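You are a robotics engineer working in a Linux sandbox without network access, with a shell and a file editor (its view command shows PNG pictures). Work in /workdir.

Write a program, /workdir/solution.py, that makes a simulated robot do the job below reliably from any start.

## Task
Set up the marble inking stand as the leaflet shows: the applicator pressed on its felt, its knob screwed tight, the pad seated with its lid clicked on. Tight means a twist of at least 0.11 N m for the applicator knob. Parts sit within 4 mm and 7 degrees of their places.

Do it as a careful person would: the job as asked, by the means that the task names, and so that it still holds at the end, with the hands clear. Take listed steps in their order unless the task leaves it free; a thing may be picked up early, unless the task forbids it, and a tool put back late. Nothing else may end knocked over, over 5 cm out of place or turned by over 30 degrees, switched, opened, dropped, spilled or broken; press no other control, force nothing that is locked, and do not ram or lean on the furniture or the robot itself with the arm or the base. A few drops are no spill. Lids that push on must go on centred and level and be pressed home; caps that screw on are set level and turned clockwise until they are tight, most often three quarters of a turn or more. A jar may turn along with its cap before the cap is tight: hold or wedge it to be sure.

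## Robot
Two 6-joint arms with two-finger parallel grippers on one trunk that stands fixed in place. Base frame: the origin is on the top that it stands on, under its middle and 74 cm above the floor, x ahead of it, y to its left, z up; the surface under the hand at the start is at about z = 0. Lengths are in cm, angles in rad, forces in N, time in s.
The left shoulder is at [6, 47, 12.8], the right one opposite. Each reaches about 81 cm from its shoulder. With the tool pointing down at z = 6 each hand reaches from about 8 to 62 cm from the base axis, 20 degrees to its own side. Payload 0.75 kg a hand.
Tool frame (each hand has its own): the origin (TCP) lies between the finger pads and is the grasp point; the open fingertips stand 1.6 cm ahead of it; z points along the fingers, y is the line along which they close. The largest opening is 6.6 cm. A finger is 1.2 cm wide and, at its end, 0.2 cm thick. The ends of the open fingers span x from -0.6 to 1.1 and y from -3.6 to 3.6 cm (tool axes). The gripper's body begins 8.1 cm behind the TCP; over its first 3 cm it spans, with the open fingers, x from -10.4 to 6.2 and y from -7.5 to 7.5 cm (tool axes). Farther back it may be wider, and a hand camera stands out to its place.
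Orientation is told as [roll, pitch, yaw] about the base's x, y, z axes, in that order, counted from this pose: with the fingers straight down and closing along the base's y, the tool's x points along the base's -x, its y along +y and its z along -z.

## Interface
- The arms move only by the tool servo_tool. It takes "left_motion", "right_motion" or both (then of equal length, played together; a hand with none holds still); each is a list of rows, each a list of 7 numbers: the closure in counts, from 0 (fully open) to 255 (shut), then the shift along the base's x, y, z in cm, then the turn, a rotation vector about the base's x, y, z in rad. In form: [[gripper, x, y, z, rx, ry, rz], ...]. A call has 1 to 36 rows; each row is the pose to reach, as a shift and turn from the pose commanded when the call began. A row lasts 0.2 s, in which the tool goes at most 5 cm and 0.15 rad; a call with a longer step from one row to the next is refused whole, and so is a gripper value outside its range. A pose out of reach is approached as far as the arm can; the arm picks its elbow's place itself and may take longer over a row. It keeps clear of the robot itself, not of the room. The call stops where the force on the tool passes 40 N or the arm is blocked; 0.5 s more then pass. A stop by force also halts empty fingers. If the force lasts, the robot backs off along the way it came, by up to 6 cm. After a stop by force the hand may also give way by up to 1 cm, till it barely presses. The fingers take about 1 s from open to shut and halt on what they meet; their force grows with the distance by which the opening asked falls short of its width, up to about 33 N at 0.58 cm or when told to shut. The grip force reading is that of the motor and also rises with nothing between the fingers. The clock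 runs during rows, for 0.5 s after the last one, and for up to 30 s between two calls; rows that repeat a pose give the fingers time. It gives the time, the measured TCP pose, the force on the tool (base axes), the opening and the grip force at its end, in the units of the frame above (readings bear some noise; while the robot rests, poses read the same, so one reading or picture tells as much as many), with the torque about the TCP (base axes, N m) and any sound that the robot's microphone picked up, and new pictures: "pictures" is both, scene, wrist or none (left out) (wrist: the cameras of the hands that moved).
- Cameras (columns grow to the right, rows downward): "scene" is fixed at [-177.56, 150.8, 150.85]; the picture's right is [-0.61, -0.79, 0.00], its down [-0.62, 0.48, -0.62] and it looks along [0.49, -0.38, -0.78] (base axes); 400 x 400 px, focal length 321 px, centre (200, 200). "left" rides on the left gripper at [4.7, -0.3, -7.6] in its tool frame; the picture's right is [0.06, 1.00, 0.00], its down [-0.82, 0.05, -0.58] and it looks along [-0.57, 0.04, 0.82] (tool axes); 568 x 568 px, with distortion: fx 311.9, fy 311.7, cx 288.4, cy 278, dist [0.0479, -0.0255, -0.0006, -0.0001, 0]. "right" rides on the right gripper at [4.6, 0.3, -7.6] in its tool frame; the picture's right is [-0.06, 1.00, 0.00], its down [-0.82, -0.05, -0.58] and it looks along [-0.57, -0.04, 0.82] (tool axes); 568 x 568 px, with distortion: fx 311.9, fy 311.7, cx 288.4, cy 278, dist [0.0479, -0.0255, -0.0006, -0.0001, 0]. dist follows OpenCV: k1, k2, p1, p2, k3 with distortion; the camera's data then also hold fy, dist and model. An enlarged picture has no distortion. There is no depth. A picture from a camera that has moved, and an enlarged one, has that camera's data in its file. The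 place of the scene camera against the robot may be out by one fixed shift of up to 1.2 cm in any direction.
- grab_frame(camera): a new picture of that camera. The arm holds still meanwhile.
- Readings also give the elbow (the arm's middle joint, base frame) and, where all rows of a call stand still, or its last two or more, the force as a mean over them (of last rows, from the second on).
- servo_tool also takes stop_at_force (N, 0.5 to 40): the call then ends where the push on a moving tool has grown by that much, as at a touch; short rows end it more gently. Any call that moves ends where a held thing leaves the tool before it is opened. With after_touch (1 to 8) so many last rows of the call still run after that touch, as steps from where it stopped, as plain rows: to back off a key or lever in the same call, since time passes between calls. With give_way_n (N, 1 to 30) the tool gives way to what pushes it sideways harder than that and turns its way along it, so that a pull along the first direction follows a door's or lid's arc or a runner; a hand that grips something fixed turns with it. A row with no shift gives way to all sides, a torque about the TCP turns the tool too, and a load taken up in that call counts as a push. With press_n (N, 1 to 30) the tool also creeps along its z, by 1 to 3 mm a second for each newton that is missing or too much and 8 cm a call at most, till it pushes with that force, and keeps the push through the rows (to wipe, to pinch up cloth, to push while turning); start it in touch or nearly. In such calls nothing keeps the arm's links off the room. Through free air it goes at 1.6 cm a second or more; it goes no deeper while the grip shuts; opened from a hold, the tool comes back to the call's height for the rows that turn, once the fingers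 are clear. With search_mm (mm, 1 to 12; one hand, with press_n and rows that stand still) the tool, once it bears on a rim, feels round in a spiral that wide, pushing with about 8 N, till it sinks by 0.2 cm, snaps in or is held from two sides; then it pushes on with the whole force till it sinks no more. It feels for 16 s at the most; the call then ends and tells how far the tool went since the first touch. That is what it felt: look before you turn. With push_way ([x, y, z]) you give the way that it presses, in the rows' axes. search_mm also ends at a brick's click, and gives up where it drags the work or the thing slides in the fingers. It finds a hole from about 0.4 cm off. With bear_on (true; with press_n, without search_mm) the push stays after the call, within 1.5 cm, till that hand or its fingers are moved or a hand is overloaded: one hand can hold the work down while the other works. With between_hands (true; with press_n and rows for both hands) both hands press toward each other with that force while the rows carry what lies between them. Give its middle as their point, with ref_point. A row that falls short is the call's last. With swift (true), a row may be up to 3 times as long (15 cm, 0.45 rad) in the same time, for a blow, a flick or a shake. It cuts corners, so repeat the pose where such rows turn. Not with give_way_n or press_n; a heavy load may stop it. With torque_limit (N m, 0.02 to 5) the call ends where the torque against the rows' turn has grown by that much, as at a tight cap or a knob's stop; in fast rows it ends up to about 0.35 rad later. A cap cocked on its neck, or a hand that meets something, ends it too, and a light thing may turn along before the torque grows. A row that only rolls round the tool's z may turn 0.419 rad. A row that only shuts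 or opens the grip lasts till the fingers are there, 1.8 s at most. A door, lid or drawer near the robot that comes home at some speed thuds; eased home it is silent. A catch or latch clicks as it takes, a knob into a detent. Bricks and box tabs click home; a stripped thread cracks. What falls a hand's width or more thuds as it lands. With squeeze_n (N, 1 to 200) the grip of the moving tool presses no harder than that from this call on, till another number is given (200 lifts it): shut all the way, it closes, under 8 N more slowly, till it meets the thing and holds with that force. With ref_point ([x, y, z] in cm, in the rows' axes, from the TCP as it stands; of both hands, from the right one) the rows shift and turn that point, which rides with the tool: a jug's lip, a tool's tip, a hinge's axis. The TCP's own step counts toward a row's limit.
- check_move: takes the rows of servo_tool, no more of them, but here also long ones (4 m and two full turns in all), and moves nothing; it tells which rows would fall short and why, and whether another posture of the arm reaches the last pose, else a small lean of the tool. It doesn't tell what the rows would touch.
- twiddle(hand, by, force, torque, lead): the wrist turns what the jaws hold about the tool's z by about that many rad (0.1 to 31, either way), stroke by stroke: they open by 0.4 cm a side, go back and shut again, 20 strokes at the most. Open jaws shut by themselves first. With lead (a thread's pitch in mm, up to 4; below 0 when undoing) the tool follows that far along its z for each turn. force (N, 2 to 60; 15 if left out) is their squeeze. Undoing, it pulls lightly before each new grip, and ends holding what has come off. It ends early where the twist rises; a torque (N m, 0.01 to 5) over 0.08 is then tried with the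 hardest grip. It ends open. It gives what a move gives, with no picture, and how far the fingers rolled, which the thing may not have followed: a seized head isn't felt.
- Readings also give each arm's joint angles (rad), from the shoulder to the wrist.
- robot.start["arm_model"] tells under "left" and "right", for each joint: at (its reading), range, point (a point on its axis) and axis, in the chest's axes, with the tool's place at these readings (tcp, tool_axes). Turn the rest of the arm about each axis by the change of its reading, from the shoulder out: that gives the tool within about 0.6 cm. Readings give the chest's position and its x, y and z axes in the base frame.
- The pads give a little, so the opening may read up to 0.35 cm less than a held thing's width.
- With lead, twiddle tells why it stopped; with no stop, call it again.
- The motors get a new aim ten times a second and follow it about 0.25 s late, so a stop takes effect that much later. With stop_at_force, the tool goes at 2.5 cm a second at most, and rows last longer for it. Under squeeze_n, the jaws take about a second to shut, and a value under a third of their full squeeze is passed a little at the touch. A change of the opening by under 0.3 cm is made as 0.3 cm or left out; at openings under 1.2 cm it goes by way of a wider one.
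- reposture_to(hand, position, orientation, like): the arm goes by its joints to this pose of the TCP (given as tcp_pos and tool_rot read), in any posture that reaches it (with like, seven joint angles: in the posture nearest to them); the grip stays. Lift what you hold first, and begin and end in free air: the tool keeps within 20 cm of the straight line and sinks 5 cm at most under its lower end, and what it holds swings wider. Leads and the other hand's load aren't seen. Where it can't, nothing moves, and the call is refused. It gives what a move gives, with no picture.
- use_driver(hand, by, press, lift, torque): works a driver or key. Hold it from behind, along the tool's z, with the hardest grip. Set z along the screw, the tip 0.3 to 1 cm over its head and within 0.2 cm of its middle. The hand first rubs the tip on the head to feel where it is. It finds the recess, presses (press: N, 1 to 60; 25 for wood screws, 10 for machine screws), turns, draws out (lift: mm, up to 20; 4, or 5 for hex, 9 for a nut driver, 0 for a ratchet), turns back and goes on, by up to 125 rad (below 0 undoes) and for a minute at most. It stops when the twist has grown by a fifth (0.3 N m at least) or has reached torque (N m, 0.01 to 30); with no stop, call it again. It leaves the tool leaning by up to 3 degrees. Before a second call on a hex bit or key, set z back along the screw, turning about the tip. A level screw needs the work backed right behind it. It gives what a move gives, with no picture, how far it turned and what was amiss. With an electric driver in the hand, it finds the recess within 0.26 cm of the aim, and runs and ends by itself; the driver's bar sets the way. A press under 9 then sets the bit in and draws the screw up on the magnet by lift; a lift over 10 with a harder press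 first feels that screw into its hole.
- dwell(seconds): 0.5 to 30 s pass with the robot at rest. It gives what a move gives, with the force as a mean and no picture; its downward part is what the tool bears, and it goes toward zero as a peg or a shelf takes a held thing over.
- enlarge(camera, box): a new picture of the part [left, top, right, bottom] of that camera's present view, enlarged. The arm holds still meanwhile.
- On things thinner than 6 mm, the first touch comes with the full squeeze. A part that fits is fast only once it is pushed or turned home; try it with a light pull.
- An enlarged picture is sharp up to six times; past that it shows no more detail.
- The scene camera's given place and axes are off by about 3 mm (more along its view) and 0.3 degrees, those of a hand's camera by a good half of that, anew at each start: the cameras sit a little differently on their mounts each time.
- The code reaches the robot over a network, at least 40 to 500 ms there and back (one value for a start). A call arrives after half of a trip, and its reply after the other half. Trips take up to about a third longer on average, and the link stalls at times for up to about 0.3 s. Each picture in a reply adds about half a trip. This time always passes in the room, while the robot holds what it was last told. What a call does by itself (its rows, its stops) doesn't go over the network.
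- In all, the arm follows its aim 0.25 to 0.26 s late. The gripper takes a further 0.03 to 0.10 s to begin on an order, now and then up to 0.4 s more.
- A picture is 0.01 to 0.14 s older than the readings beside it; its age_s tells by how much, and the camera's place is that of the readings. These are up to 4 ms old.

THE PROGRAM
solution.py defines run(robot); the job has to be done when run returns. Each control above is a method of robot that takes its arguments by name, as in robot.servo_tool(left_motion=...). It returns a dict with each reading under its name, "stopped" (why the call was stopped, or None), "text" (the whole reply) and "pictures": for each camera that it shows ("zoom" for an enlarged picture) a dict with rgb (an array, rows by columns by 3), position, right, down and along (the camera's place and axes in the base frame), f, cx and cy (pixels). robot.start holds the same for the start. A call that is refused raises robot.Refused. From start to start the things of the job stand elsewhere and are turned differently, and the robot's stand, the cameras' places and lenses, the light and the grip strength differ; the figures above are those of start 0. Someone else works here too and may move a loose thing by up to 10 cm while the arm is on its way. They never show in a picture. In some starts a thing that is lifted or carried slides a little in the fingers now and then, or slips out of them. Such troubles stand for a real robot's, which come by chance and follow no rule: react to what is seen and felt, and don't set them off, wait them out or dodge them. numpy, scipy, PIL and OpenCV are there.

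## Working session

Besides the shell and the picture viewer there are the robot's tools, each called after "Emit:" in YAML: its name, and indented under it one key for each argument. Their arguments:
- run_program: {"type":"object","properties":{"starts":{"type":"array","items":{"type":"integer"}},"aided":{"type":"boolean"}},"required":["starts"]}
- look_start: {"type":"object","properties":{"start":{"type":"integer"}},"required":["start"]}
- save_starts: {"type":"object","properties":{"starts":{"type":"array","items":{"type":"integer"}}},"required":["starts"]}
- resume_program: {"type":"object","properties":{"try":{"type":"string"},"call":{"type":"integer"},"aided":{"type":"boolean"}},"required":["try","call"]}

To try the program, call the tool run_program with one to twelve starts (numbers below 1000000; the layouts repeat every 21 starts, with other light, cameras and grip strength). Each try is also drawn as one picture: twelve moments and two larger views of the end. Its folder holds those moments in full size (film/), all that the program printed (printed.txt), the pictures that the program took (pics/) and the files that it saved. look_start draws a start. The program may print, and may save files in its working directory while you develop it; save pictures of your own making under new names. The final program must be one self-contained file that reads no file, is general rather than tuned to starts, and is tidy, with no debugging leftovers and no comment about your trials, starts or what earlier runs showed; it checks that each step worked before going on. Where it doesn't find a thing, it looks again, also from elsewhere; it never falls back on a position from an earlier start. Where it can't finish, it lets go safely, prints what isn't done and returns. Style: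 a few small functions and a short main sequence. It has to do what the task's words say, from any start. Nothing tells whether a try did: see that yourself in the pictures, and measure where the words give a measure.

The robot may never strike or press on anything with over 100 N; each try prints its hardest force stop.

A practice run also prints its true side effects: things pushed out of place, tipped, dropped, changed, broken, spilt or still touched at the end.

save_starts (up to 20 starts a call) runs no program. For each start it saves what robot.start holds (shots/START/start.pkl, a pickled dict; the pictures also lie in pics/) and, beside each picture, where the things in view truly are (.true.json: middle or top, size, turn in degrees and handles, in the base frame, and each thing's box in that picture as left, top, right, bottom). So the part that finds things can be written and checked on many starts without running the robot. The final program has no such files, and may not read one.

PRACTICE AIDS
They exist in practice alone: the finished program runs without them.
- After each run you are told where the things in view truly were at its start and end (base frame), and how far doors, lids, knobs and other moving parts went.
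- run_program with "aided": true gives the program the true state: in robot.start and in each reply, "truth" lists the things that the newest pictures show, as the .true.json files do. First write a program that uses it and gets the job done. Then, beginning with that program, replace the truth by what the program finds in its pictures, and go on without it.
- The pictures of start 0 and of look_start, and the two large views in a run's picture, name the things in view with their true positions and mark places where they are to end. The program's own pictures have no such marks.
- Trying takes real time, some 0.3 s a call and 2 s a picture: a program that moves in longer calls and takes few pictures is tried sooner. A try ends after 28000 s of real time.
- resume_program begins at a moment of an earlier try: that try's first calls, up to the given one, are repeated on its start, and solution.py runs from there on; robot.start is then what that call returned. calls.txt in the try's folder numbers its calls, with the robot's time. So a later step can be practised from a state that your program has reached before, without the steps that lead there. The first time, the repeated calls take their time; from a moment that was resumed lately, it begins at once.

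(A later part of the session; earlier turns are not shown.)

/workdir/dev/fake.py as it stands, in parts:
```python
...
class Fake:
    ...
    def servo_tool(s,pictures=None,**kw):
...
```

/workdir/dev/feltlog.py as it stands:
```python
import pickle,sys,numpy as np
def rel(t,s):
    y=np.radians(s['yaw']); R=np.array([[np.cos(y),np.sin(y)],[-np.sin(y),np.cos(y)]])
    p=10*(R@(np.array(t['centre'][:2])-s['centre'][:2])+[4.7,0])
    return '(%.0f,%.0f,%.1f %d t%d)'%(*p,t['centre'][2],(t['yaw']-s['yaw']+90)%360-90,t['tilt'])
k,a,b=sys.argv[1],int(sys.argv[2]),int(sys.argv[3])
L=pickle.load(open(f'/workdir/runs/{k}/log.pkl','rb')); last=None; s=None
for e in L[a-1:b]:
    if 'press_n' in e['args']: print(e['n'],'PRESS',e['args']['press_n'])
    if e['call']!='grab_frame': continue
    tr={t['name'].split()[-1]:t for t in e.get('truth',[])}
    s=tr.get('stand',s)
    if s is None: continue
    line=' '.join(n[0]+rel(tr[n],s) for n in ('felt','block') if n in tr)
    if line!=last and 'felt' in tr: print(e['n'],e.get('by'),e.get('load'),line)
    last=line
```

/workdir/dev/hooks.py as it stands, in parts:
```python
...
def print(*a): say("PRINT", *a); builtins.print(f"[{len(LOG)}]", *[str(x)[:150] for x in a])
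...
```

```bash
cd /workdir; cat > dev/bondlab.py <<'E'
import numpy as np, time, math
class Lab:
    def __init__(s, robot):
        s.robot = robot; s.H = min(("left", "right"), key=lambda h: robot.start[h + "_gripper_width"]); s.t = {}; s.out = open("out.txt", "w"); s.sum = np.zeros(3); s.go(pics=1)
    def go(s, dx=0, dy=0, dz=0, rz=0, n=3, pics=0, g=255):
        y = math.radians(s.t["stand"]["yaw"]) if s.t else 0
        v = np.array([dx * math.cos(y) - dy * math.sin(y), dx * math.sin(y) + dy * math.cos(y), dz, 0, 0, rz]); s.sum += [dx, dy, dz]
        s.r = s.robot.servo_tool(**{s.H + "_motion": [[g, *(v * min(1, (i + 1) / 2)).tolist()] for i in range(n)]}, pictures="both" if pics else "none")
        if pics:
            s.t.pop("felt", None); s.t.update({t["name"].split()[-1]: t for t in s.r["truth"]})
        f = np.array(s.r[s.H + "_wrist_force"]); s.f = np.array([f[0] * math.cos(y) + f[1] * math.sin(y), -f[0] * math.sin(y) + f[1] * math.cos(y), f[2]]); s.mz = s.r[s.H + "_moment"][2]
        print(np.round([dx, dy, dz, rz], 2), s.f.round(1), s.mz, s.r.get("heard") or "", s.show() if pics else "", file=s.out, flush=True)
    def at(s, name):
        if name not in s.t: return None
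        st, t = s.t["stand"], s.t[name]; y = math.radians(st["yaw"]); d = np.array(t["centre"][:2]) - st["centre"][:2]
        return np.array([d[0] * math.cos(y) + d[1] * math.sin(y) + 4.7, -d[0] * math.sin(y) + d[1] * math.cos(y), t["centre"][2], (t["yaw"] - st["yaw"] + 90) % 180 - 90, t["tilt"]])
    def show(s):
        return " ".join(n[0] + ("-" if s.at(n) is None else "(%.1f,%.1f,%.1f %d t%d)" % (*s.at(n)[:2] * 10, *s.at(n)[2:])) for n in ("block", "felt")) + " s%s" % s.t["stand"]["centre"][:2]
    def up(s, z, to=(0, 0)):
        while s.f[2] > 5: s.go(dz=0.25)
        s.go(pics=1)
        for _ in range(25):
            b = s.at("block")
            if b[2] >= z - 0.01: break
            s.go(0.6 * (to[0] - b[0]), 0.6 * (to[1] - b[1]), 0.15, pics=1)
    def down(s, F=11, to=(0, 0)):
        for _ in range(25):
            b = s.at("block")
            if s.f[2] > 3 and b[2] < 3.35: break
            s.go(0.6 * (to[0] - b[0]), 0.6 * (to[1] - b[1]), -0.25 if s.f[2] < 5 else 0, pics=1)
        for _ in range(25):
            if s.f[2] < F: s.go(dz=-0.15)
        s.go(pics=1)
    def test(s, tag, z=3.4):
        s.up(z); b, f = s.at("block"), s.at("felt")
        ok = None if f is None else b[2] - f[2] < 1.75
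        print(tag, "OK" if ok else "??" if ok is None else "LOOSE", s.show()); print("TEST", tag, ok, file=s.out)
        return ok
E
cat dev/bondlab.py - > solution.py <<'E'
def run(robot):
    L = Lab(robot); t0 = time.time()
    def rebond():
        for z in (3.5, 3.7, 4.0, 4.6):
            L.up(z); zz = L.at("block")[2]; L.down()
            if L.test(f"  rebond from {zz}"): break
    L.test("base"); L.down()
    for dx, dy, rz in [(0, .5, 0), (0, 1.0, 0), (0, 0, -0.1), (0, 0, -0.16), (0, 0, 0.16), (0, -1.0, 0), (1.0, 0, 0)]:
        if time.time() - t0 > 900: break
        while L.f[2] > 8: L.go(dz=0.15)
        L.go(dx, dy, rz=rz, n=5, pics=1); tag = f"{dx},{dy},{rz} F{L.f.round()} M{L.mz} {L.show()}"
        L.go(-dx, -dy, rz=-rz, n=5)
        if not L.test(tag + " ->", 3.5): rebond()
        L.down()
E
```

```text
(no output)
```

Emit:
resume_program:
  try: "065_start436"
  call: 135
  aided: true

```text
start 436: the program ran to its end; ended at 499 s after 155 calls; force stops 0; side effects: stand block is still touched; picture: runs/070_start436/film.png
truly, at the start (base frame, cm): marble inking stand middle [22.3, -1.0, 1.1], turned 42.0 degrees; applicator block middle [12.4, 13.9, 2.0], turned 121.0 degrees; small solvent pad middle [2.4, -28.2, 1.2], turned -9.0 degrees; solvent pad lid middle [27.0, -19.0, 1.5], turned 28.0 degrees; craft foil roll middle [68.0, -53.0, 7.5], turned 90.0 degrees; solvent pad board middle [18.4, -23.9, 0.4], turned -96.0 degrees; applicator parts board middle [10.5, 25.9, 0.8], turned -96.0 degrees; inking leaflet middle [48.4, -4.6, 13.3], turned -79.0 degrees
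truly, at the end (base frame, cm): marble inking stand middle [22.2, -0.8, 1.1], turned 42.0 degrees; white blending felt middle [18.7, -4.0, 1.5], turned 41.0 degrees; applicator block middle [18.7, -4.1, 3.2], turned -139.0 degrees; small solvent pad middle [2.4, -28.2, 1.2], turned -9.0 degrees; applicator knob middle [24.7, 1.6, 3.3], turned -104.0 degrees; solvent pad lid middle [27.0, -19.0, 1.5], turned 28.0 degrees; solvent pad board middle [18.4, -23.9, 0.4], turned -96.0 degrees; inking leaflet middle [48.4, -4.6, 13.3], turned -79.0 degrees; applicator parts board middle [10.5, 25.9, 0.8], turned -96.0 degrees; tile frame middle [38.7, -1.0, -30.1], turned -90.0 degrees
base OK b(0.9,1.1,3.4 0 t1) f(0.8,2.5,1.7 0 t1) s[22.3, -0.9]
0,0.5,0 F[-5. -9.  9.] M0.02 b(-0.4,-0.4,3.2 0 t1) f(0.2,0.4,1.6 -1 t1) s[22.3, -1.0] -> OK b(0.2,0.4,3.5 0 t0) f(0.2,1.8,1.9 0 t0) s[22.3, -1.0]
0,1.0,0 F[ -7. -12.   6.] M0.03 b(0.2,1.8,3.2 0 t1) f(0.8,2.5,1.6 0 t1) s[22.3, -1.0] -> OK b(0.2,0.4,3.5 0 t1) f(1.6,1.9,1.8 -1 t1) s[22.3, -1.0]
0,0,-0.1 F[-1.  2.  9.] M0.55 b(-1.2,0.3,3.2 -2 t0) f- s[22.3, -1.0] -> OK b(0.2,0.4,3.5 0 t0) f(0.9,1.1,1.8 0 t0) s[22.3, -1.0]
0,0,-0.16 F[-4. -2. 11.] M0.88 b(-0.4,-0.4,3.2 -3 t0) f(0.2,0.4,1.5 -3 t0) s[22.3, -1.0] -> OK b(0.9,1.1,3.6 1 t1) f(1.6,1.9,1.9 0 t1) s[22.3, -1.0]
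0,0,0.16 F[5. 6. 2.] M-0.73 b(0.3,-0.2,3.2 3 t1) f(1.0,0.5,1.6 2 t1) s[22.2, -0.8] -> OK b(1.0,0.5,3.5 -2 t1) f(0.9,1.9,1.8 -2 t1) s[22.2, -0.7]
0,-1.0,0 F[ 9. 18.  7.] M0.09 b(-1.1,-0.3,3.2 -2 t1) f(0.3,1.2,1.6 -2 t1) s[22.2, -0.9] -> OK b(0.2,0.4,3.5 0 t0) f(0.9,1.1,1.8 -1 t0) s[22.2, -0.8]
1.0,0,0 F[ -9. -11.   6.] M0.07 b(-0.4,-0.4,3.2 -1 t1) f(0.2,0.4,1.6 -2 t0) s[22.2, -0.8] -> OK b(-0.4,-0.4,3.7 0 t0) f(0.9,1.1,2.0 -1 t0) s[22.2, -0.8]
```

```bash
cd /workdir; cat dev/bondlab.py - > solution.py <<'E'
def run(robot):
    L = Lab(robot); t0 = time.time()
    print(L.show(), L.f)
    def test(tag):
        for z in (3.4, 3.6, 3.8, 4.0, 4.3, 4.6):
            L.up(z); b, f = L.at("block"), L.at("felt")
            if f is not None: break
        ok = f is None or b[2] - f[2] < 1.75
        print(tag, "OK" if ok else "LOOSE", L.show()); return ok
    ok = test("base")
    for F in (8, 12, 16, 22, 30):
        if time.time() - t0 > 600: break
        L.down(F); ok = test(f"F{L.f.round()} {L.show()} ->")
E
```

```text
(no output)
```

Emit:
resume_program:
  try: "065_start431"
  call: 120
  aided: true

```text
start 431: the program ran to its end; ended at 511 s after 209 calls; force stops 0; side effects: stand block is still touched; picture: runs/071_start431/film.png
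truly, at the start (base frame, cm): marble inking stand middle [18.8, 0.4, 1.1], turned 41.0 degrees; applicator block middle [2.5, 22.4, 1.5], turned -76.0 degrees; solvent pad lid middle [27.7, -20.6, 0.7], turned -25.0 degrees; inking leaflet middle [45.2, -5.4, 13.3], turned -94.0 degrees; applicator parts board middle [16.6, 22.3, 0.8], turned -85.0 degrees; solvent pad board middle [10.4, -24.9, 0.4], turned -86.0 degrees; blank tag carton middle [67.0, 48.0, 3.0], turned -98.0 degrees
truly, at the end (base frame, cm): marble inking stand middle [18.8, 0.3, 1.1], turned 41.0 degrees; applicator block middle [15.3, -2.7, 4.6], turned -139.0 degrees; small solvent pad middle [13.7, -24.1, 2.0], turned 113.0 degrees; applicator knob middle [21.3, 3.0, 3.3], turned 155.0 degrees; solvent pad lid middle [27.7, -20.6, 0.7], turned -25.0 degrees; solvent pad board middle [10.4, -24.9, 0.4], turned -86.0 degrees; applicator parts board middle [16.5, 22.3, 0.8], turned -85.0 degrees; inking leaflet middle [45.2, -5.4, 13.3], turned -94.0 degrees
b(-0.5,0.2,3.2 0 t1) f- s[18.7, 0.5] [-0.3  0.6 10.8]
base LOOSE b(-0.5,0.2,4.4 0 t1) f(2.2,1.8,1.6 0 t0) s[18.7, 0.5]
F[-1. -2.  8.] b(-0.4,-1.2,3.2 0 t1) f- s[18.7, 0.5] -> LOOSE b(1.6,1.1,3.5 0 t1) f(2.2,1.8,1.6 0 t0) s[18.7, 0.5]
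F[ 3.  3. 14.] b(-1.2,-0.5,3.2 0 t0) f- s[18.7, 0.5] -> LOOSE b(0.9,0.3,3.7 0 t1) f(2.2,1.8,1.6 0 t0) s[18.7, 0.5]
F[ 1.  1. 16.] b(0.2,-0.4,3.2 0 t0) f- s[18.7, 0.5] -> LOOSE b(0.1,1.0,4.0 0 t1) f(2.2,1.8,1.6 0 t0) s[18.7, 0.5]
F[ 3.  6. 20.] b(0.2,-0.4,3.2 0 t0) f- s[18.7, 0.4] -> OK b(0.2,-0.4,4.7 0 t2) f- s[18.7, 0.4]
F[ 4.  8. 33.] b(-0.5,0.2,3.2 0 t0) f- s[18.8, 0.3] -> OK b(0.9,0.3,4.6 0 t2) f- s[18.8, 0.3]
```

```bash
cd /workdir; python3 dev/feltlog.py 065_start431 20 135 | cut -c1-80; awk -F'[][]' '$2>=100 && $2<=130' runs/065_start431/out.txt | cut -c1-165; head -32 runs/071_start431/out.txt | cut -c1-130
```

```text
21 seize None f(113,169,1.8 234 t0) b(68,273,1.5 243 t0)
30 check_hold felt f(114,175,5.0 234 t2) b(68,273,1.5 243 t0)
33 miss_of felt f(-3,8,4.1 -1 t1) b(68,273,1.5 243 t0)
35 miss_of felt f(-1,0,2.7 0 t0) b(68,273,1.5 243 t0)
39 inspect None f(-1,1,1.6 0 t0) b(68,273,1.5 243 t0)
63 check_hold knob f(-1,1,1.6 0 t0) b(68,273,1.5 243 t0)
96 check_hold block f(-1,1,1.6 0 t0) b(1,0,7.5 183 t4)
98 miss_of block f(-1,1,1.6 0 t0) b(5,-1,4.7 183 t4)
100 miss_of block f(-1,1,1.6 0 t0) b(0,1,3.3 180 t1)
102 miss_of block f(0,1,1.6 0 t0) b(0,-2,3.5 180 t2)
104 miss_of block f(0,1,1.6 0 t0) b(-0,-1,3.5 180 t2)
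106 miss_of block f(0,1,1.6 0 t0) b(0,-0,3.5 179 t2)
110 check_hold block f(2,2,1.6 -1 t0) b(-6,3,7.0 180 t2)
112 miss_of block f(2,2,1.6 -1 t0) b(2,-0,5.0 180 t1)
[100]    line_up [ 1.3  0.6 -1.7  0.3 -0.5  0.3] st 0.86/0.43 est [1.3 0.6 4.8] true [0.1 1.  0.5 0.  1. ] Fz 2.7
[102]    line_up [ 0.9 -1.2  0.6  0.  -0.1  0.4] st 0.90/0.45 est [ 0.9 -1.2  7.1] true [ 0.3 -1.8  2.5  0.   2. ] Fz 2.7
[104]    line_up [-0.1 -0.9  0.5  0.1  0.1 -0.1] st 0.77/0.42 est [-0.1 -0.9  7. ] true [-0.4 -1.2  2.5  0.   2. ] Fz 2.7
[106]    line_up [ 0.5 -0.5  0.5  0.2  0.1 -0.2] st 0.87/0.45 est [ 0.5 -0.5  7. ] true [ 0.2 -0.4  2.5 -1.   2. ] Fz 2.4
[108]    insert [-0.  -0.5  3.7 -0.2  0.3 -0.1] st 0.83/0.36 est [-0.  -0.5  3.7] true [-1.2 -0.5 -0.5  0.   1. ] Fz 14.5
[110]    hold block [-0.  -0.1 -3.6 -0.  -1.3 -0.4] su 0.69/0.82 w 3.5 tips [-2.2  0.1 12.6]
[112]    line_up [ 1.5 -0.6 -3.6  0.5 -0.4  0.4] st 0.89/0.44 est [ 1.5 -0.6 17.9] true [ 1.7 -0.3 17.5  0.   1. ] Fz 0.8
[114]    line_up [-0.4  0.   2.3 -0.2  0.5  0.1] st 0.90/0.42 est [-0.4  0.   8.8] true [-0.5  0.2  8.5  0.   2. ] Fz 1.8
[116]    insert [-0.3  0.1  1.5 -0.3  0.4  0. ] st 0.85/0.37 est [-0.3  0.1  1.5] true [-0.5  0.2  1.5  0.   2. ] Fz 4.0
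[120]   press block [-0.1, -0.7, 12.5] 
[124]   SLOW servo_tool 25
[125]   SLOW servo_tool 16
[127] INSPECT block True [-0.2  0.9 -0.3] tilt 0.9 su 0.93/1.00 true [ 0.1  1.  -0.5  0.   0. ]
[127]   SLOW servo_tool 88
[127] Traceback (most recent call last):
[127] real time 296 cpu 12 robot 262.5
[0 0 0 0] [-0.3  0.6 10.8] -0.01  b(-0.5,0.2,3.2 0 t1) f- s[18.7, 0.5]
[0.   0.   0.25 0.  ] [-1.8 -3.9  7.2] -0.04  
[0.   0.   0.25 0.  ] [-1.7 -2.5  5.6] 0.05  
[0.   0.   0.25 0.  ] [ 3.   3.  -0.8] -0.02  
[0 0 0 0] [ 2.   3.3 -0.9] -0.02  b(0.1,1.0,3.2 0 t1) f- s[18.7, 0.5]
[-0.01 -0.06  0.15  0.  ] [ 2.1  2.8 -1.7] -0.03  b(0.1,1.0,3.2 0 t1) f- s[18.7, 0.5]
[-0.01 -0.06  0.15  0.  ] [ 3.8  5.2 -1.1] -0.03  b(1.6,1.1,3.4 0 t1) f- s[18.7, 0.5]
[0 0 0 0] [ 4.2  4.1 -2.2] -0.06  b(1.6,1.1,3.4 0 t1) f- s[18.7, 0.5]
[-0.09 -0.06  0.15  0.  ] [ 4.8  8.  -1.6] -0.05  b(0.8,1.7,3.5 0 t1) f- s[18.7, 0.5]
[-0.05 -0.1   0.15  0.  ] [ 4.7  7.2 -0.3] -0.01  b(0.1,1.0,3.7 0 t1) f- s[18.7, 0.5]
[0 0 0 0] [ 4.7  7.5 -0.8] -0.01  b(-0.5,0.2,3.7 0 t1) f- s[18.7, 0.5]
[ 0.03 -0.01  0.15  0.  ] [ 3.4  5.9 -0.2] -0.01  b(0.1,1.0,3.7 0 t1) f- s[18.7, 0.5]
[-0.01 -0.06  0.15  0.  ] [ 3.8  6.8 -2.1] -0.05  b(-0.5,0.2,4.0 0 t1) f- s[18.7, 0.5]
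[0 0 0 0] [3.7 5.1 0.2] -0.02  b(-0.5,0.2,4.0 0 t1) f- s[18.7, 0.5]
[0 0 0 0] [ 2.3  3.9 -0.2] -0.01  b(-1.2,-0.5,4.0 0 t1) f- s[18.7, 0.5]
[0.07 0.03 0.15 0.  ] [1.1 2.1 0.1] 0.0  b(-0.5,0.2,4.0 0 t1) f- s[18.7, 0.5]
[ 0.03 -0.01  0.15  0.  ] [ 4.9  5.8 -0.7] -0.04  b(-0.5,0.2,4.0 0 t1) f(2.2,1.8,1.6 0 t0) s[18.7, 0.5]
[ 0.03 -0.01  0.15  0.  ] [ 0.4 -1.   0. ] -0.01  b(-0.5,0.2,4.1 0 t1) f(2.2,1.8,1.6 0 t0) s[18.7, 0.5]
[ 0.03 -0.01  0.15  0.  ] [ 2.1  3.6 -2. ] -0.04  b(0.1,1.0,4.2 0 t1) f(2.2,1.8,1.6 0 t0) s[18.7, 0.5]
[-0.01 -0.06  0.15  0.  ] [ 3.7  5.6 -2.3] -0.02  b(0.1,1.0,4.2 0 t1) f(2.2,1.8,1.6 0 t0) s[18.7, 0.5]
[-0.01 -0.06  0.15  0.  ] [ 3.6  4.  -1.8] 0.0  b(-0.5,0.2,4.4 0 t1) f(2.2,1.8,1.6 0 t0) s[18.7, 0.5]
[ 0.03 -0.01 -0.25  0.  ] [ 0.1 -0.2  0.7] 0.05  b(-0.4,-1.2,4.5 0 t1) f(2.2,1.8,1.6 0 t0) s[18.7, 0.5]
[ 0.02  0.07 -0.25  0.  ] [-2.5 -4.2  0.9] 0.0  b(-0.3,-2.6,4.4 0 t1) f(2.2,1.8,1.6 0 t0) s[18.7, 0.5]
[ 0.02  0.16 -0.25  0.  ] [-2.7 -4.3  0.6] 0.02  b(0.2,-0.4,3.6 0 t3) f- s[18.7, 0.5]
[-0.01  0.03 -0.25  0.  ] [-2.7 -3.7  0.5] -0.05  b(0.2,-0.4,3.5 0 t3) f- s[18.7, 0.5]
[-0.01  0.03 -0.25  0.  ] [-2.2 -5.   4.7] 0.02  b(0.2,-0.4,3.3 0 t2) f- s[18.7, 0.5]
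[ 0.    0.   -0.15  0.  ] [-1.1 -2.   5.2] 0.0  
[ 0.    0.   -0.15  0.  ] [-1.3 -1.2  6.9] -0.02  
[ 0.    0.   -0.15  0.  ] [-1.  -1.3  8.5] 0.02  
[0 0 0 0] [-1.5 -1.9  7.6] 0.03  b(-0.4,-1.2,3.2 0 t1) f- s[18.7, 0.5]
[0.   0.   0.25 0.  ] [0.  0.5 4.3] 0.0  
[0 0 0 0] [0.5 0.2 3.7] -0.01  b(-0.4,-1.2,3.2 0 t1) f- s[18.7, 0.5]
```

```bash
cd /workdir; cat dev/bondlab.py - > solution.py <<'E'
def run(robot):
    L = Lab(robot); t0 = time.time()
    def test(tag):
        for z in (3.4, 3.6, 3.8, 4.0, 4.3, 4.6):
            L.up(z); b, f = L.at("block"), L.at("felt")
            if f is not None: break
        ok = f is None or b[2] - f[2] < 1.75
        print(tag, "OK" if ok else "LOOSE", L.show()); return ok
    for F, side in ((22, 0), (30, 0), (8, 0.5), (12, 0.5), (16, 0.5), (22, 0.5)):
        if time.time() - t0 > 600: break
        L.down(min(F, 6)); L.go(side, side); L.go(pics=1); L.down(F, to=L.at("block")[:2]); tag = f"F{L.f.round()} {L.show()} ->"; L.go(-side, -side)
        if test(tag): break
E
python3 dev/feltlog.py 065_start429 20 300 | cut -c1-80 | tail -8; grep -E "line_up|insert|press" runs/065_start429/out.txt | sed -n 3,9p | cut -c1-150
```

```text
83 check_hold knob f(1,0,1.6 -1 t0) b(335,-152,2.3 60 t0)
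116 check_hold block f(1,0,1.6 -1 t0) b(-2,-8,7.4 180 t4)
118 miss_of block f(1,0,1.6 -1 t0) b(3,-8,4.7 180 t4)
122 miss_of block f(1,0,1.6 -1 t0) b(1,0,3.9 179 t2)
124 miss_of block f(1,0,1.6 -1 t0) b(1,0,3.8 179 t2)
126 miss_of block f(1,0,1.6 -1 t0) b(-1,0,3.9 180 t2)
139 look_over None f(1,0,1.6 0 t0) b(-1,0,3.2 180 t0)
145 seize None f(1,0,1.6 0 t0) b(-1,0,3.2 180 t0)
[38]    line_up [ 0.5 -1.9 -0.1  0.  -0.2 -0.3] st 0.98/0.65 est [ 0.5 -1.9 11.4] true [ 1.  -1.1 12.  -1.   3. ] Fz 1.8
[40]    line_up [-0.3  1.1  1.2 -0.1 -0.  -0.3] st 0.96/0.62 est [-0.3  1.1 12.7] true [-0.6  1.6 14.  -1.   3. ] Fz 2.7
[42]    line_up [ 0.7 -0.1 -1.1  0.   0.1  0. ] st 0.98/0.63 est [ 0.7 -0.1 10.4] true [ 0.9  0.3 11.   0.   3. ] Fz 2.7
[118]    line_up [-4.2  9.1 -6.6  1.5  1.7  0. ] st 0.94/0.48 est [ 4.2 -9.1 14.9] true [ 2.9 -8.  14.5  0.   4. ] Fz 2.5
[120]    line_up [ 0.4  0.9 -1.9  0.3 -0.  -0.2] st 0.89/0.35 est [-0.4 -0.9  4.6] true [-1.2 -0.5  4.5 -1.   2. ] Fz 2.5
[122]    line_up [-0.8  0.5 -0.1  0.3 -0.1 -0.2] st 0.91/0.42 est [ 0.8 -0.5  6.4] true [ 0.9  0.3  6.5 -1.   2. ] Fz 2.1
[124]    line_up [-0.7  0.2 -0.9  0.2 -0.2 -0.2] st 0.90/0.42 est [ 0.7 -0.2  5.6] true [ 0.9  0.3  5.5 -1.   2. ] Fz 1.9
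```

Emit:
resume_program:
  try: "065_start431"
  call: 120
  aided: true

```text
start 431: the program ran to its end; ended at 501 s after 202 calls; force stops 0; side effects: stand block is still touched; picture: runs/072_start431/film.png
truly, at the start (base frame, cm): marble inking stand middle [18.8, 0.4, 1.1], turned 41.0 degrees; applicator block middle [2.5, 22.4, 1.5], turned -76.0 degrees; solvent pad lid middle [27.7, -20.6, 0.7], turned -25.0 degrees; inking leaflet middle [45.2, -5.4, 13.3], turned -94.0 degrees; applicator parts board middle [16.6, 22.3, 0.8], turned -85.0 degrees; solvent pad board middle [10.4, -24.9, 0.4], turned -86.0 degrees; blank tag carton middle [67.0, 48.0, 3.0], turned -98.0 degrees
truly, at the end (base frame, cm): marble inking stand middle [18.7, 0.5, 1.1], turned 40.0 degrees; white blending felt middle [15.2, -2.3, 1.6], turned 41.0 degrees; applicator block middle [15.0, -2.4, 3.6], turned -139.0 degrees; small solvent pad middle [13.7, -24.1, 2.0], turned 113.0 degrees; applicator knob middle [21.2, 3.1, 3.3], turned 154.0 degrees; solvent pad lid middle [27.7, -20.6, 0.7], turned -25.0 degrees; solvent pad board middle [10.4, -24.9, 0.4], turned -86.0 degrees; applicator parts board middle [16.5, 22.3, 0.8], turned -85.0 degrees; inking leaflet middle [45.2, -5.4, 13.3], turned -94.0 degrees
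F[ 3.  5. 24.] b(-0.5,0.2,3.2 0 t0) f- s[18.7, 0.4] -> LOOSE b(0.9,0.3,3.5 0 t1) f(2.2,1.8,1.6 0 t0) s[18.7, 0.5]
F[ 7. 11. 31.] b(-1.8,-1.3,3.2 0 t0) f- s[18.8, 0.4] -> LOOSE b(0.9,0.3,3.4 0 t2) f(2.2,1.8,1.6 -1 t0) s[18.7, 0.5]
F[ -8. -12.   7.] b(-0.5,-0.6,3.2 1 t0) f- s[18.7, 0.5] -> LOOSE b(0.8,0.9,3.6 1 t2) f(1.4,1.7,1.6 0 t0) s[18.7, 0.5]
F[-5. -9. 12.] b(-0.5,-0.6,3.2 1 t0) f- s[18.7, 0.5] -> LOOSE b(0.8,0.9,3.7 1 t2) f(2.1,2.5,1.6 0 t0) s[18.7, 0.5]
F[-3. -5. 16.] b(0.1,0.2,3.3 0 t2) f- s[18.7, 0.6] -> LOOSE b(0.0,1.6,3.9 1 t2) f(2.1,2.5,1.6 0 t0) s[18.7, 0.5]
F[-0.  2. 23.] b(1.4,1.7,3.3 0 t2) f- s[18.7, 0.5] -> LOOSE b(0.0,1.6,3.6 1 t1) f(2.2,1.0,1.6 1 t0) s[18.7, 0.5]
```

```bash
cd /workdir; cat dev/bondlab.py - > solution.py <<'E'
def run(robot):
    L = Lab(robot); t0 = time.time()
    def test(tag):
        path = []
        for _ in range(40):
            b = L.at("block"); d = np.clip(0.8 * (np.array([-0.13, -0.13]) - b[:2]), -0.2, 0.1) - (0.08 if L.f[0] + L.f[1] > -2 and b[2] < 3.5 else 0)
            L.go(*d, 0.15, pics=1); b, f = L.at("block"), L.at("felt"); path.append(b[:2].max())
            if b[2] > 4.5 or f is not None and b[2] > 3.45: break
        ok = f is None or b[2] - f[2] < 1.75
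        print(tag, "OK" if ok else "LOOSE", L.show(), "max", round(max(path) * 10, 1)); return ok
    test("base")
    for F in (8, 12, 16, 22):
        if time.time() - t0 > 600: break
        L.down(F); test(f"F{L.f.round()} {L.show()} ->")
E
```

```text
(no output)
```

Emit:
resume_program:
  try: "065_start431"
  call: 120
  aided: true

```text
start 431: the program ran to its end; ended at 473 s after 176 calls; force stops 0; side effects: stand block is still touched; picture: runs/073_start431/film.png
truly, at the start (base frame, cm): marble inking stand middle [18.8, 0.4, 1.1], turned 41.0 degrees; applicator block middle [2.5, 22.4, 1.5], turned -76.0 degrees; solvent pad lid middle [27.7, -20.6, 0.7], turned -25.0 degrees; inking leaflet middle [45.2, -5.4, 13.3], turned -94.0 degrees; applicator parts board middle [16.6, 22.3, 0.8], turned -85.0 degrees; solvent pad board middle [10.4, -24.9, 0.4], turned -86.0 degrees; blank tag carton middle [67.0, 48.0, 3.0], turned -98.0 degrees
truly, at the end (base frame, cm): marble inking stand middle [20.0, -5.6, 1.1], turned 47.0 degrees; white blending felt middle [16.8, -9.3, 1.6], turned 46.0 degrees; applicator block middle [17.4, -9.4, 3.7], turned -137.0 degrees; small solvent pad middle [13.8, -25.0, 2.0], turned 110.0 degrees; applicator knob middle [22.2, -2.7, 3.3], turned 161.0 degrees; solvent pad lid middle [27.7, -20.6, 0.7], turned -25.0 degrees; solvent pad board middle [10.4, -25.6, 0.4], turned -88.0 degrees; inking leaflet middle [45.2, -5.4, 13.3], turned -94.0 degrees; applicator parts board middle [16.5, 22.3, 0.8], turned -85.0 degrees; inked tile board middle [38.0, -28.5, -30.6], turned -90.0 degrees
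base LOOSE b(-1.8,-1.8,4.1 -1 t2) f(-1.2,0.3,1.6 0 t0) s[18.7, -0.2] max 0.2
F[-2. -3.  8.] b(0.3,-1.0,3.2 -1 t0) f(-1.2,0.3,1.5 0 t0) s[18.7, -0.2] -> LOOSE b(-1.8,-1.0,4.1 -2 t1) f(-1.1,-1.7,1.6 -1 t0) s[18.7, -0.4] max 0.3
F[-1. -1. 11.] b(0.3,-0.2,3.2 -2 t0) f(-1.1,-1.7,1.5 0 t0) s[18.7, -0.4] -> LOOSE b(-0.4,-0.1,3.7 -3 t1) f(-1.8,-1.6,1.6 0 t0) s[18.8, -1.3] max -0.1
F[-0.  1. 16.] b(1.0,-0.1,3.2 -2 t0) f(-1.1,-0.8,1.5 0 t0) s[18.8, -1.4] -> LOOSE b(-3.2,-2.1,4.0 -3 t0) f(-1.8,-0.7,1.6 0 t0) s[19.0, -3.0] max 1.0
F[ 3.  8. 23.] b(-1.1,0.0,3.3 -3 t3) f(-2.5,-1.4,1.5 0 t0) s[19.1, -3.1] -> LOOSE b(1.5,-6.9,3.7 -4 t3) f(-1.9,-1.8,1.6 -1 t0) s[20.0, -5.6] max 1.5
```

```bash
cd /workdir; cat dev/bondlab.py - > solution.py <<'E'
def run(robot):
    L = Lab(robot); t0 = time.time()
    def strip():
        L.up(3.8); peak = 0
        for _ in range(8):
            L.go(0, -0.15, pics=1); b, f = L.at("block"), L.at("felt"); peak = max(peak, L.f[1])
            if f is not None and b[2] - f[2] > 1.85: break
        print("stripped at Fy", round(peak, 1), L.show()); L.up(4.4); print(L.show())
    def form():
        for F in (3, 6, 9, 12, 16, 22, 30):
            L.down(F)
            if L.test(f"form F{L.f.round()} {L.show()} ->", 3.5): return True
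    strip()
    if form():
        for dy in (-0.3, -0.6, -1.0, -1.4):
            L.down(6); L.go(0, dy, n=5, pics=1); tag = f"push {dy} F{L.f.round()} {L.show()} ->"; L.go(0, -dy, n=5)
            if not L.test(tag, 3.5):
                form(); break
E
```

```text
(no output)
```

Emit:
resume_program:
  try: "065_start436"
  call: 135
  aided: true

```text
start 436: the program ran to its end; ended at 437 s after 106 calls; force stops 0; side effects: stand block is still touched; picture: runs/074_start436/film.png
truly, at the start (base frame, cm): marble inking stand middle [22.3, -1.0, 1.1], turned 42.0 degrees; applicator block middle [12.4, 13.9, 2.0], turned 121.0 degrees; small solvent pad middle [2.4, -28.2, 1.2], turned -9.0 degrees; solvent pad lid middle [27.0, -19.0, 1.5], turned 28.0 degrees; craft foil roll middle [68.0, -53.0, 7.5], turned 90.0 degrees; solvent pad board middle [18.4, -23.9, 0.4], turned -96.0 degrees; applicator parts board middle [10.5, 25.9, 0.8], turned -96.0 degrees; inking leaflet middle [48.4, -4.6, 13.3], turned -79.0 degrees
truly, at the end (base frame, cm): marble inking stand middle [22.5, -1.8, 1.1], turned 42.0 degrees; white blending felt middle [19.0, -4.7, 1.9], turned 42.0 degrees; applicator block middle [19.0, -4.8, 3.5], turned -138.0 degrees; small solvent pad middle [2.4, -28.2, 1.2], turned -9.0 degrees; applicator knob middle [25.1, 0.6, 3.3], turned -104.0 degrees; solvent pad lid middle [27.0, -19.0, 1.5], turned 28.0 degrees; solvent pad board middle [18.4, -23.9, 0.4], turned -96.0 degrees; inking leaflet middle [48.4, -4.6, 13.3], turned -79.0 degrees; applicator parts board middle [10.5, 25.9, 0.8], turned -96.0 degrees; tile frame middle [38.7, -1.0, -30.1], turned -90.0 degrees
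stripped at Fy 9.8 b(-2.7,-10.4,4.3 0 t0) f(-2.1,-9.7,2.6 -1 t0) s[22.3, -0.9]
b(-0.5,1.1,4.5 0 t1) f(0.2,1.8,2.8 0 t1) s[22.3, -0.9]
form F[-5. -6.  2.] b(0.2,0.4,3.2 -1 t1) f(0.9,1.1,1.6 -1 t0) s[22.3, -0.9] -> OK b(0.2,0.4,3.6 0 t1) f(0.9,1.1,1.9 -1 t1) s[22.3, -0.9]
push -0.3 F[ 5. 11.  2.] b(-0.4,-0.4,3.2 -1 t0) f(0.2,0.4,1.5 -1 t0) s[22.3, -1.0] -> OK b(0.9,1.1,3.5 0 t1) f(2.3,2.6,1.8 -1 t1) s[22.3, -1.0]
push -0.6 F[ 9. 17.  7.] b(-0.3,-1.8,3.2 0 t1) f- s[22.3, -1.2] -> OK b(0.9,1.1,3.6 0 t1) f(1.6,1.9,1.9 0 t1) s[22.3, -1.1]
push -1.0 F[ 8. 17.  4.] b(-1.1,-1.1,3.2 0 t1) f- s[22.4, -1.3] -> OK b(1.6,1.9,3.5 0 t1) f(2.3,2.6,1.8 0 t1) s[22.4, -1.3]
push -1.4 F[ 9. 19.  8.] b(-0.4,-0.9,3.2 0 t0) f(0.3,-0.2,1.6 -1 t0) s[22.6, -2.0] -> OK b(0.9,1.1,3.5 0 t0) f(1.6,1.9,1.9 0 t0) s[22.5, -1.8]
```

```bash
cd /workdir; python3 - <<'E'
s=open('solution.py').read()
s=s.replace('''L.up(3.8); peak = 0
        for _ in range(8):
            L.go(0, -0.15, pics=1);''','''L.up(3.55); peak = 0; print(L.show())
        for _ in range(12):
            L.go(0, -0.15, 0.6 * (3.62 - L.at("block")[2]), pics=1);''').replace("if f is not None and b[2] - f[2] > 1.85: break","if f is not None and b[2] - f[2] > 1.85 or b[1] < -0.5: break")
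open('solution.py','w').write(s)
E
```

```text
(no output)
```

Emit:
resume_program:
  try: "065_start436"
  call: 135
  aided: true

```text
start 436: the program ran to its end; ended at 443 s after 110 calls; force stops 0; side effects: stand block is still touched; picture: runs/075_start436/film.png
truly, at the start (base frame, cm): marble inking stand middle [22.3, -1.0, 1.1], turned 42.0 degrees; applicator block middle [12.4, 13.9, 2.0], turned 121.0 degrees; small solvent pad middle [2.4, -28.2, 1.2], turned -9.0 degrees; solvent pad lid middle [27.0, -19.0, 1.5], turned 28.0 degrees; craft foil roll middle [68.0, -53.0, 7.5], turned 90.0 degrees; solvent pad board middle [18.4, -23.9, 0.4], turned -96.0 degrees; applicator parts board middle [10.5, 25.9, 0.8], turned -96.0 degrees; inking leaflet middle [48.4, -4.6, 13.3], turned -79.0 degrees
truly, at the end (base frame, cm): marble inking stand middle [22.5, -1.7, 1.1], turned 42.0 degrees; white blending felt middle [19.0, -4.8, 1.8], turned 42.0 degrees; applicator block middle [19.0, -4.7, 3.5], turned -138.0 degrees; small solvent pad middle [2.4, -28.2, 1.2], turned -9.0 degrees; applicator knob middle [25.0, 0.7, 3.3], turned -104.0 degrees; solvent pad lid middle [27.0, -19.0, 1.5], turned 28.0 degrees; solvent pad board middle [18.4, -23.9, 0.4], turned -96.0 degrees; inking leaflet middle [48.4, -4.6, 13.3], turned -79.0 degrees; applicator parts board middle [10.5, 25.9, 0.8], turned -96.0 degrees; tile frame middle [38.7, -1.0, -30.1], turned -90.0 degrees
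b(0.2,0.4,3.7 0 t1) f(1.6,1.9,2.0 0 t1) s[22.3, -0.9]
stripped at Fy 8.1 b(-3.0,-4.7,3.6 0 t0) f(-1.8,-1.8,1.6 0 t0) s[22.3, -0.9]
b(0.2,0.4,4.4 0 t1) f(-1.8,-1.8,1.6 0 t0) s[22.3, -0.9]
form F[-1. -3.  4.] b(-0.4,-0.4,3.2 0 t0) f(-1.8,-1.8,1.6 0 t0) s[22.3, -0.9] -> OK b(-0.4,-0.4,3.8 0 t0) f(-2.5,-1.2,2.1 0 t0) s[22.3, -0.9]
push -0.3 F[ 6. 11.  4.] b(-0.4,-0.4,3.2 -1 t0) f(-3.2,-1.9,1.5 0 t0) s[22.3, -0.9] -> OK b(0.2,0.4,3.5 0 t0) f(-1.8,-0.4,1.8 0 t0) s[22.3, -1.0]
push -0.6 F[ 9. 17.  8.] b(-1.1,-1.1,3.2 0 t0) f- s[22.3, -1.0] -> OK b(1.6,1.9,3.6 0 t1) f(-0.5,1.1,1.9 0 t1) s[22.3, -1.0]
push -1.0 F[ 8. 16.  6.] b(-1.1,-1.1,3.2 0 t1) f- s[22.4, -1.4] -> OK b(0.9,1.1,3.5 0 t1) f(-0.5,1.1,1.9 0 t1) s[22.4, -1.3]
push -1.4 F[ 9. 19.  9.] b(-0.4,-0.9,3.2 -1 t1) f(-1.1,-1.7,1.6 -1 t0) s[22.5, -1.9] -> OK b(0.9,1.1,3.5 0 t0) f(0.2,0.4,1.8 0 t0) s[22.5, -1.7]
```

```bash
cd /workdir; for r in 058 061 062 063 064; do echo "== $r"; cut -c1-190 runs/${r}_start423/printed.txt | tail -12; done; for r in 066 067 068; do echo "== $r"; cut -c1-190 runs/${r}_start429/printed.txt | tail -4; done; python3 dev/feltlog.py 052_start423 100 170 | tail -5; grep -E "insert|press b|INSPECT" runs/052_start423/out.txt | head -5 | cut -c1-150
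```

```text
== 058
as inserted [-0.3, 0.3, 10.2]  [(3.3, None), (3.4, None)] [23.0, 2.6] [0, 0]
steps 10 [-0.3, 0.0, 11.1]  [(3.3, None), (3.4, 1.7)] [23.0, 2.6] [23.1, 2.7]
steps 14 [-0.6, 1.5, 12.7]  [(3.3, None), (3.4, 1.7)] [23.0, 2.6] [23.1, 2.7]
steps 18 [-1.9, 5.2, 18.2]  [(3.2, None), (3.4, 1.7)] [23.0, 2.6] [23.1, 2.7]
steps 24 [-3.5, 9.0, 25.7]  [(3.3, None), (3.4, 1.8)] [23.0, 2.6] [23.1, 2.7]
steps 30 [-5.7, 13.9, 31.2]  [(3.3, 1.7), (3.4, 1.7)] [23.0, 2.6] [23.1, 2.7]
steps 14 [-1.2, 3.7, 14.2]  [(3.3, None), (3.4, 1.7)] [23.0, 2.6] [23.1, 2.7]
== 061
[([23.1, 2.4, 3.2], [23.1, 2.6, 1.6]), ([23.1, 2.5, 3.2], None), ([23.1, 2.5, 3.3], None), ([23.1, 2.5, 3.5], [23.1, 2.6, 1.6]), ([23.1, 2.5, 3.6], [23.1, 2.6, 1.6]), ([23.1, 2.5, 3.8], [23.
== 062
[([23.1, 2.3, 3.2], None), ([23.1, 2.4, 3.2], None), ([23.1, 2.4, 3.5], None), ([23.1, 2.5, 3.6], [23.1, 2.5, 1.6]), ([23.1, 2.4, 3.8], [23.1, 2.5, 1.6]), ([23.1, 2.3, 4.1], None), ([23.1, 2
== 063
from [-0.6, 1.3, 10.0] [23.1, 2.4, 3.3] [23.1, 2.4, 1.5] lift 3.3/1.6 3.5/1.9 3.7/2.1 3.8/2.2 4.1/2.5 4.3/2.6 4.4/2.8 4.9/3.2
== 064
from [-2.8, 7.6, 22.4] [23.1, 2.4, 3.3] [23.2, 2.4, 1.5] lift 3.4/1.8 3.6/2.0 3.7/2.1 3.9/2.2 4.2/2.5 4.4/2.8 4.6/3.0
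== 066
from [0.8, 1.5, 11.2] [13.6, 5.5, 3.3] None lift 
== 067
from [-1.1, 0.5, -1.3] [13.7, 5.5, 3.3] None lift 
== 068
from [-0.9, -1.1, 0.0] [13.7, 5.5, 3.3] None lift 4.0/1.6
158 check_hold block f(-2,-2,1.6 0 t0) b(-9,-0,7.2 179 t2)
160 miss_of block f(-2,-2,1.6 0 t0) b(-3,2,5.3 180 t0)
162 miss_of block f(-2,-2,1.6 0 t0) b(-1,0,3.9 180 t0)
164 miss_of block f(-2,-2,1.6 0 t0) b(-1,-1,3.9 180 t1)
166 miss_of block f(-2,-2,1.5 0 t0) b(-0,0,3.2 180 t1)
[38] INSPECT felt True [-0.  -0.  -1.3] tilt 1.2 su 1.00/1.00 true [-0.8 -1.4  0.   1.   0. ]
[136]    insert [-0.2  0.3  0.5  0.1 -0.1  0.1] st 0.96/0.38 est [ 0.2 -0.3  0.5] true [-0.8 -1.4  0.5  1.   2. ] Fz 8.8
[166]    insert [-0.2 -0.1 -0.7  0.1 -0.2 -0. ] st 0.95/0.38 est [ 0.2  0.1 -0.7] true [-0.   0.1 -0.5  0.   1. ] Fz 6.8
[174]   press block [-2.5, 9.8, 29.7] 
[185] INSPECT block True [ 0.4 -0.7 -0.8] tilt 1.5 su 0.91/1.00 true [-0.   0.1 -0.5  0.   0. ]
```

```bash
cd /workdir; python3 - <<'E'
s=open('solution.py').read()
i=s.index("    def form():")
s=s[:i]+'''    def form(to=(0, 0)):
        for F in (3, 6, 9, 12, 16, 22, 30):
            L.down(F, to)
            if L.test(f"form F{L.f.round()} {L.show()} ->", 3.4): return True
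    strip()
    L.up(4.4, (0.25, 0.25)); L.go(0.1, 0.1, pics=1)
    if form((0.13, 0.13)):
        for dy, F in ((-0.3, 0), (-0.6, 0), (-0.9, 0), (0, 25), (0, 33)):
            L.down(max(F, 3), (0.1, 0.1))
            while not F and L.f[2] > 1: L.go(dz=0.15)
            L.go(dy, dy, n=5, pics=1); tag = f"push {dy} F{L.f.round()} {L.show()} ->"; L.go(-dy, -dy, n=5)
            if not L.test(tag, 3.4):
                if not form(): break
'''
open('solution.py','w').write(s)
E
```

```text
(no output)
```

Emit:
resume_program:
  try: "065_start436"
  call: 135
  aided: true

```text
start 436: the program ran to its end; ended at 531 s after 182 calls; force stops 0; side effects: stand block is still touched; picture: runs/076_start436/film.png
truly, at the start (base frame, cm): marble inking stand middle [22.3, -1.0, 1.1], turned 42.0 degrees; applicator block middle [12.4, 13.9, 2.0], turned 121.0 degrees; small solvent pad middle [2.4, -28.2, 1.2], turned -9.0 degrees; solvent pad lid middle [27.0, -19.0, 1.5], turned 28.0 degrees; craft foil roll middle [68.0, -53.0, 7.5], turned 90.0 degrees; solvent pad board middle [18.4, -23.9, 0.4], turned -96.0 degrees; applicator parts board middle [10.5, 25.9, 0.8], turned -96.0 degrees; inking leaflet middle [48.4, -4.6, 13.3], turned -79.0 degrees
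truly, at the end (base frame, cm): marble inking stand middle [22.2, -1.0, 1.1], turned 41.0 degrees; white blending felt middle [18.6, -3.9, 1.7], turned 41.0 degrees; applicator block middle [18.6, -3.9, 3.4], turned -139.0 degrees; small solvent pad middle [2.4, -28.2, 1.2], turned -9.0 degrees; applicator knob middle [24.8, 1.4, 3.3], turned -105.0 degrees; solvent pad lid middle [27.0, -19.0, 1.5], turned 28.0 degrees; solvent pad board middle [18.4, -23.9, 0.4], turned -96.0 degrees; inking leaflet middle [48.4, -4.6, 13.3], turned -79.0 degrees; applicator parts board middle [10.5, 25.9, 0.8], turned -96.0 degrees; tile frame middle [38.7, -1.0, -30.1], turned -90.0 degrees
b(0.2,0.4,3.7 0 t1) f(1.6,1.9,2.0 0 t1) s[22.3, -0.9]
stripped at Fy 9.1 b(-3.0,-6.2,3.7 0 t0) f(-1.8,-1.8,1.6 0 t0) s[22.3, -0.9]
b(-0.4,-0.4,4.6 0 t1) f(-1.1,-1.1,1.6 0 t0) s[22.3, -0.9]
form F[-3. -5.  2.] b(0.9,1.1,3.2 -1 t0) f(-1.1,-1.1,1.6 0 t0) s[22.3, -0.9] -> OK b(0.9,1.1,3.5 -1 t0) f(-1.1,-1.1,1.8 0 t0) s[22.3, -0.9]
push -0.3 F[ 6. 12.  1.] b(-1.1,-1.1,3.4 0 t0) f(-1.8,-1.8,1.6 0 t0) s[22.3, -0.9] -> OK b(0.9,1.1,3.4 0 t1) f(-1.2,0.3,1.7 0 t1) s[22.3, -0.9]
push -0.6 F[ 5.  9. -1.] b(-3.0,-4.7,3.7 0 t0) f- s[22.3, -0.9] -> LOOSE b(0.2,0.4,3.4 -1 t0) f(-1.8,-1.8,1.6 0 t0) s[22.3, -0.9]
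form F[-2. -3.  6.] b(1.0,-0.3,3.2 -1 t0) f(-1.8,-1.8,1.5 0 t0) s[22.3, -0.9] -> OK b(0.2,0.4,3.5 0 t0) f(-1.8,-0.4,1.9 0 t0) s[22.3, -0.9]
push -0.9 F[ 9. 15.  2.] b(-0.3,-1.8,3.2 0 t1) f- s[22.3, -1.3] -> OK b(0.9,1.1,3.5 0 t0) f(0.2,0.4,1.8 0 t0) s[22.3, -1.1]
push 0 F[ 3.  7. 26.] b(0.2,0.4,3.2 0 t0) f(-0.4,-0.4,1.5 0 t0) s[22.3, -1.2] -> OK b(1.0,-0.3,3.5 0 t1) f(-1.1,-1.1,1.8 0 t1) s[22.3, -1.2]
push 0 F[ 6. 12. 36.] b(-0.3,-1.8,3.2 0 t0) f(-1.0,-2.5,1.5 0 t0) s[22.3, -1.3] -> OK b(0.8,1.7,3.4 0 t2) f(0.8,1.7,1.7 0 t2) s[22.2, -1.0]
```

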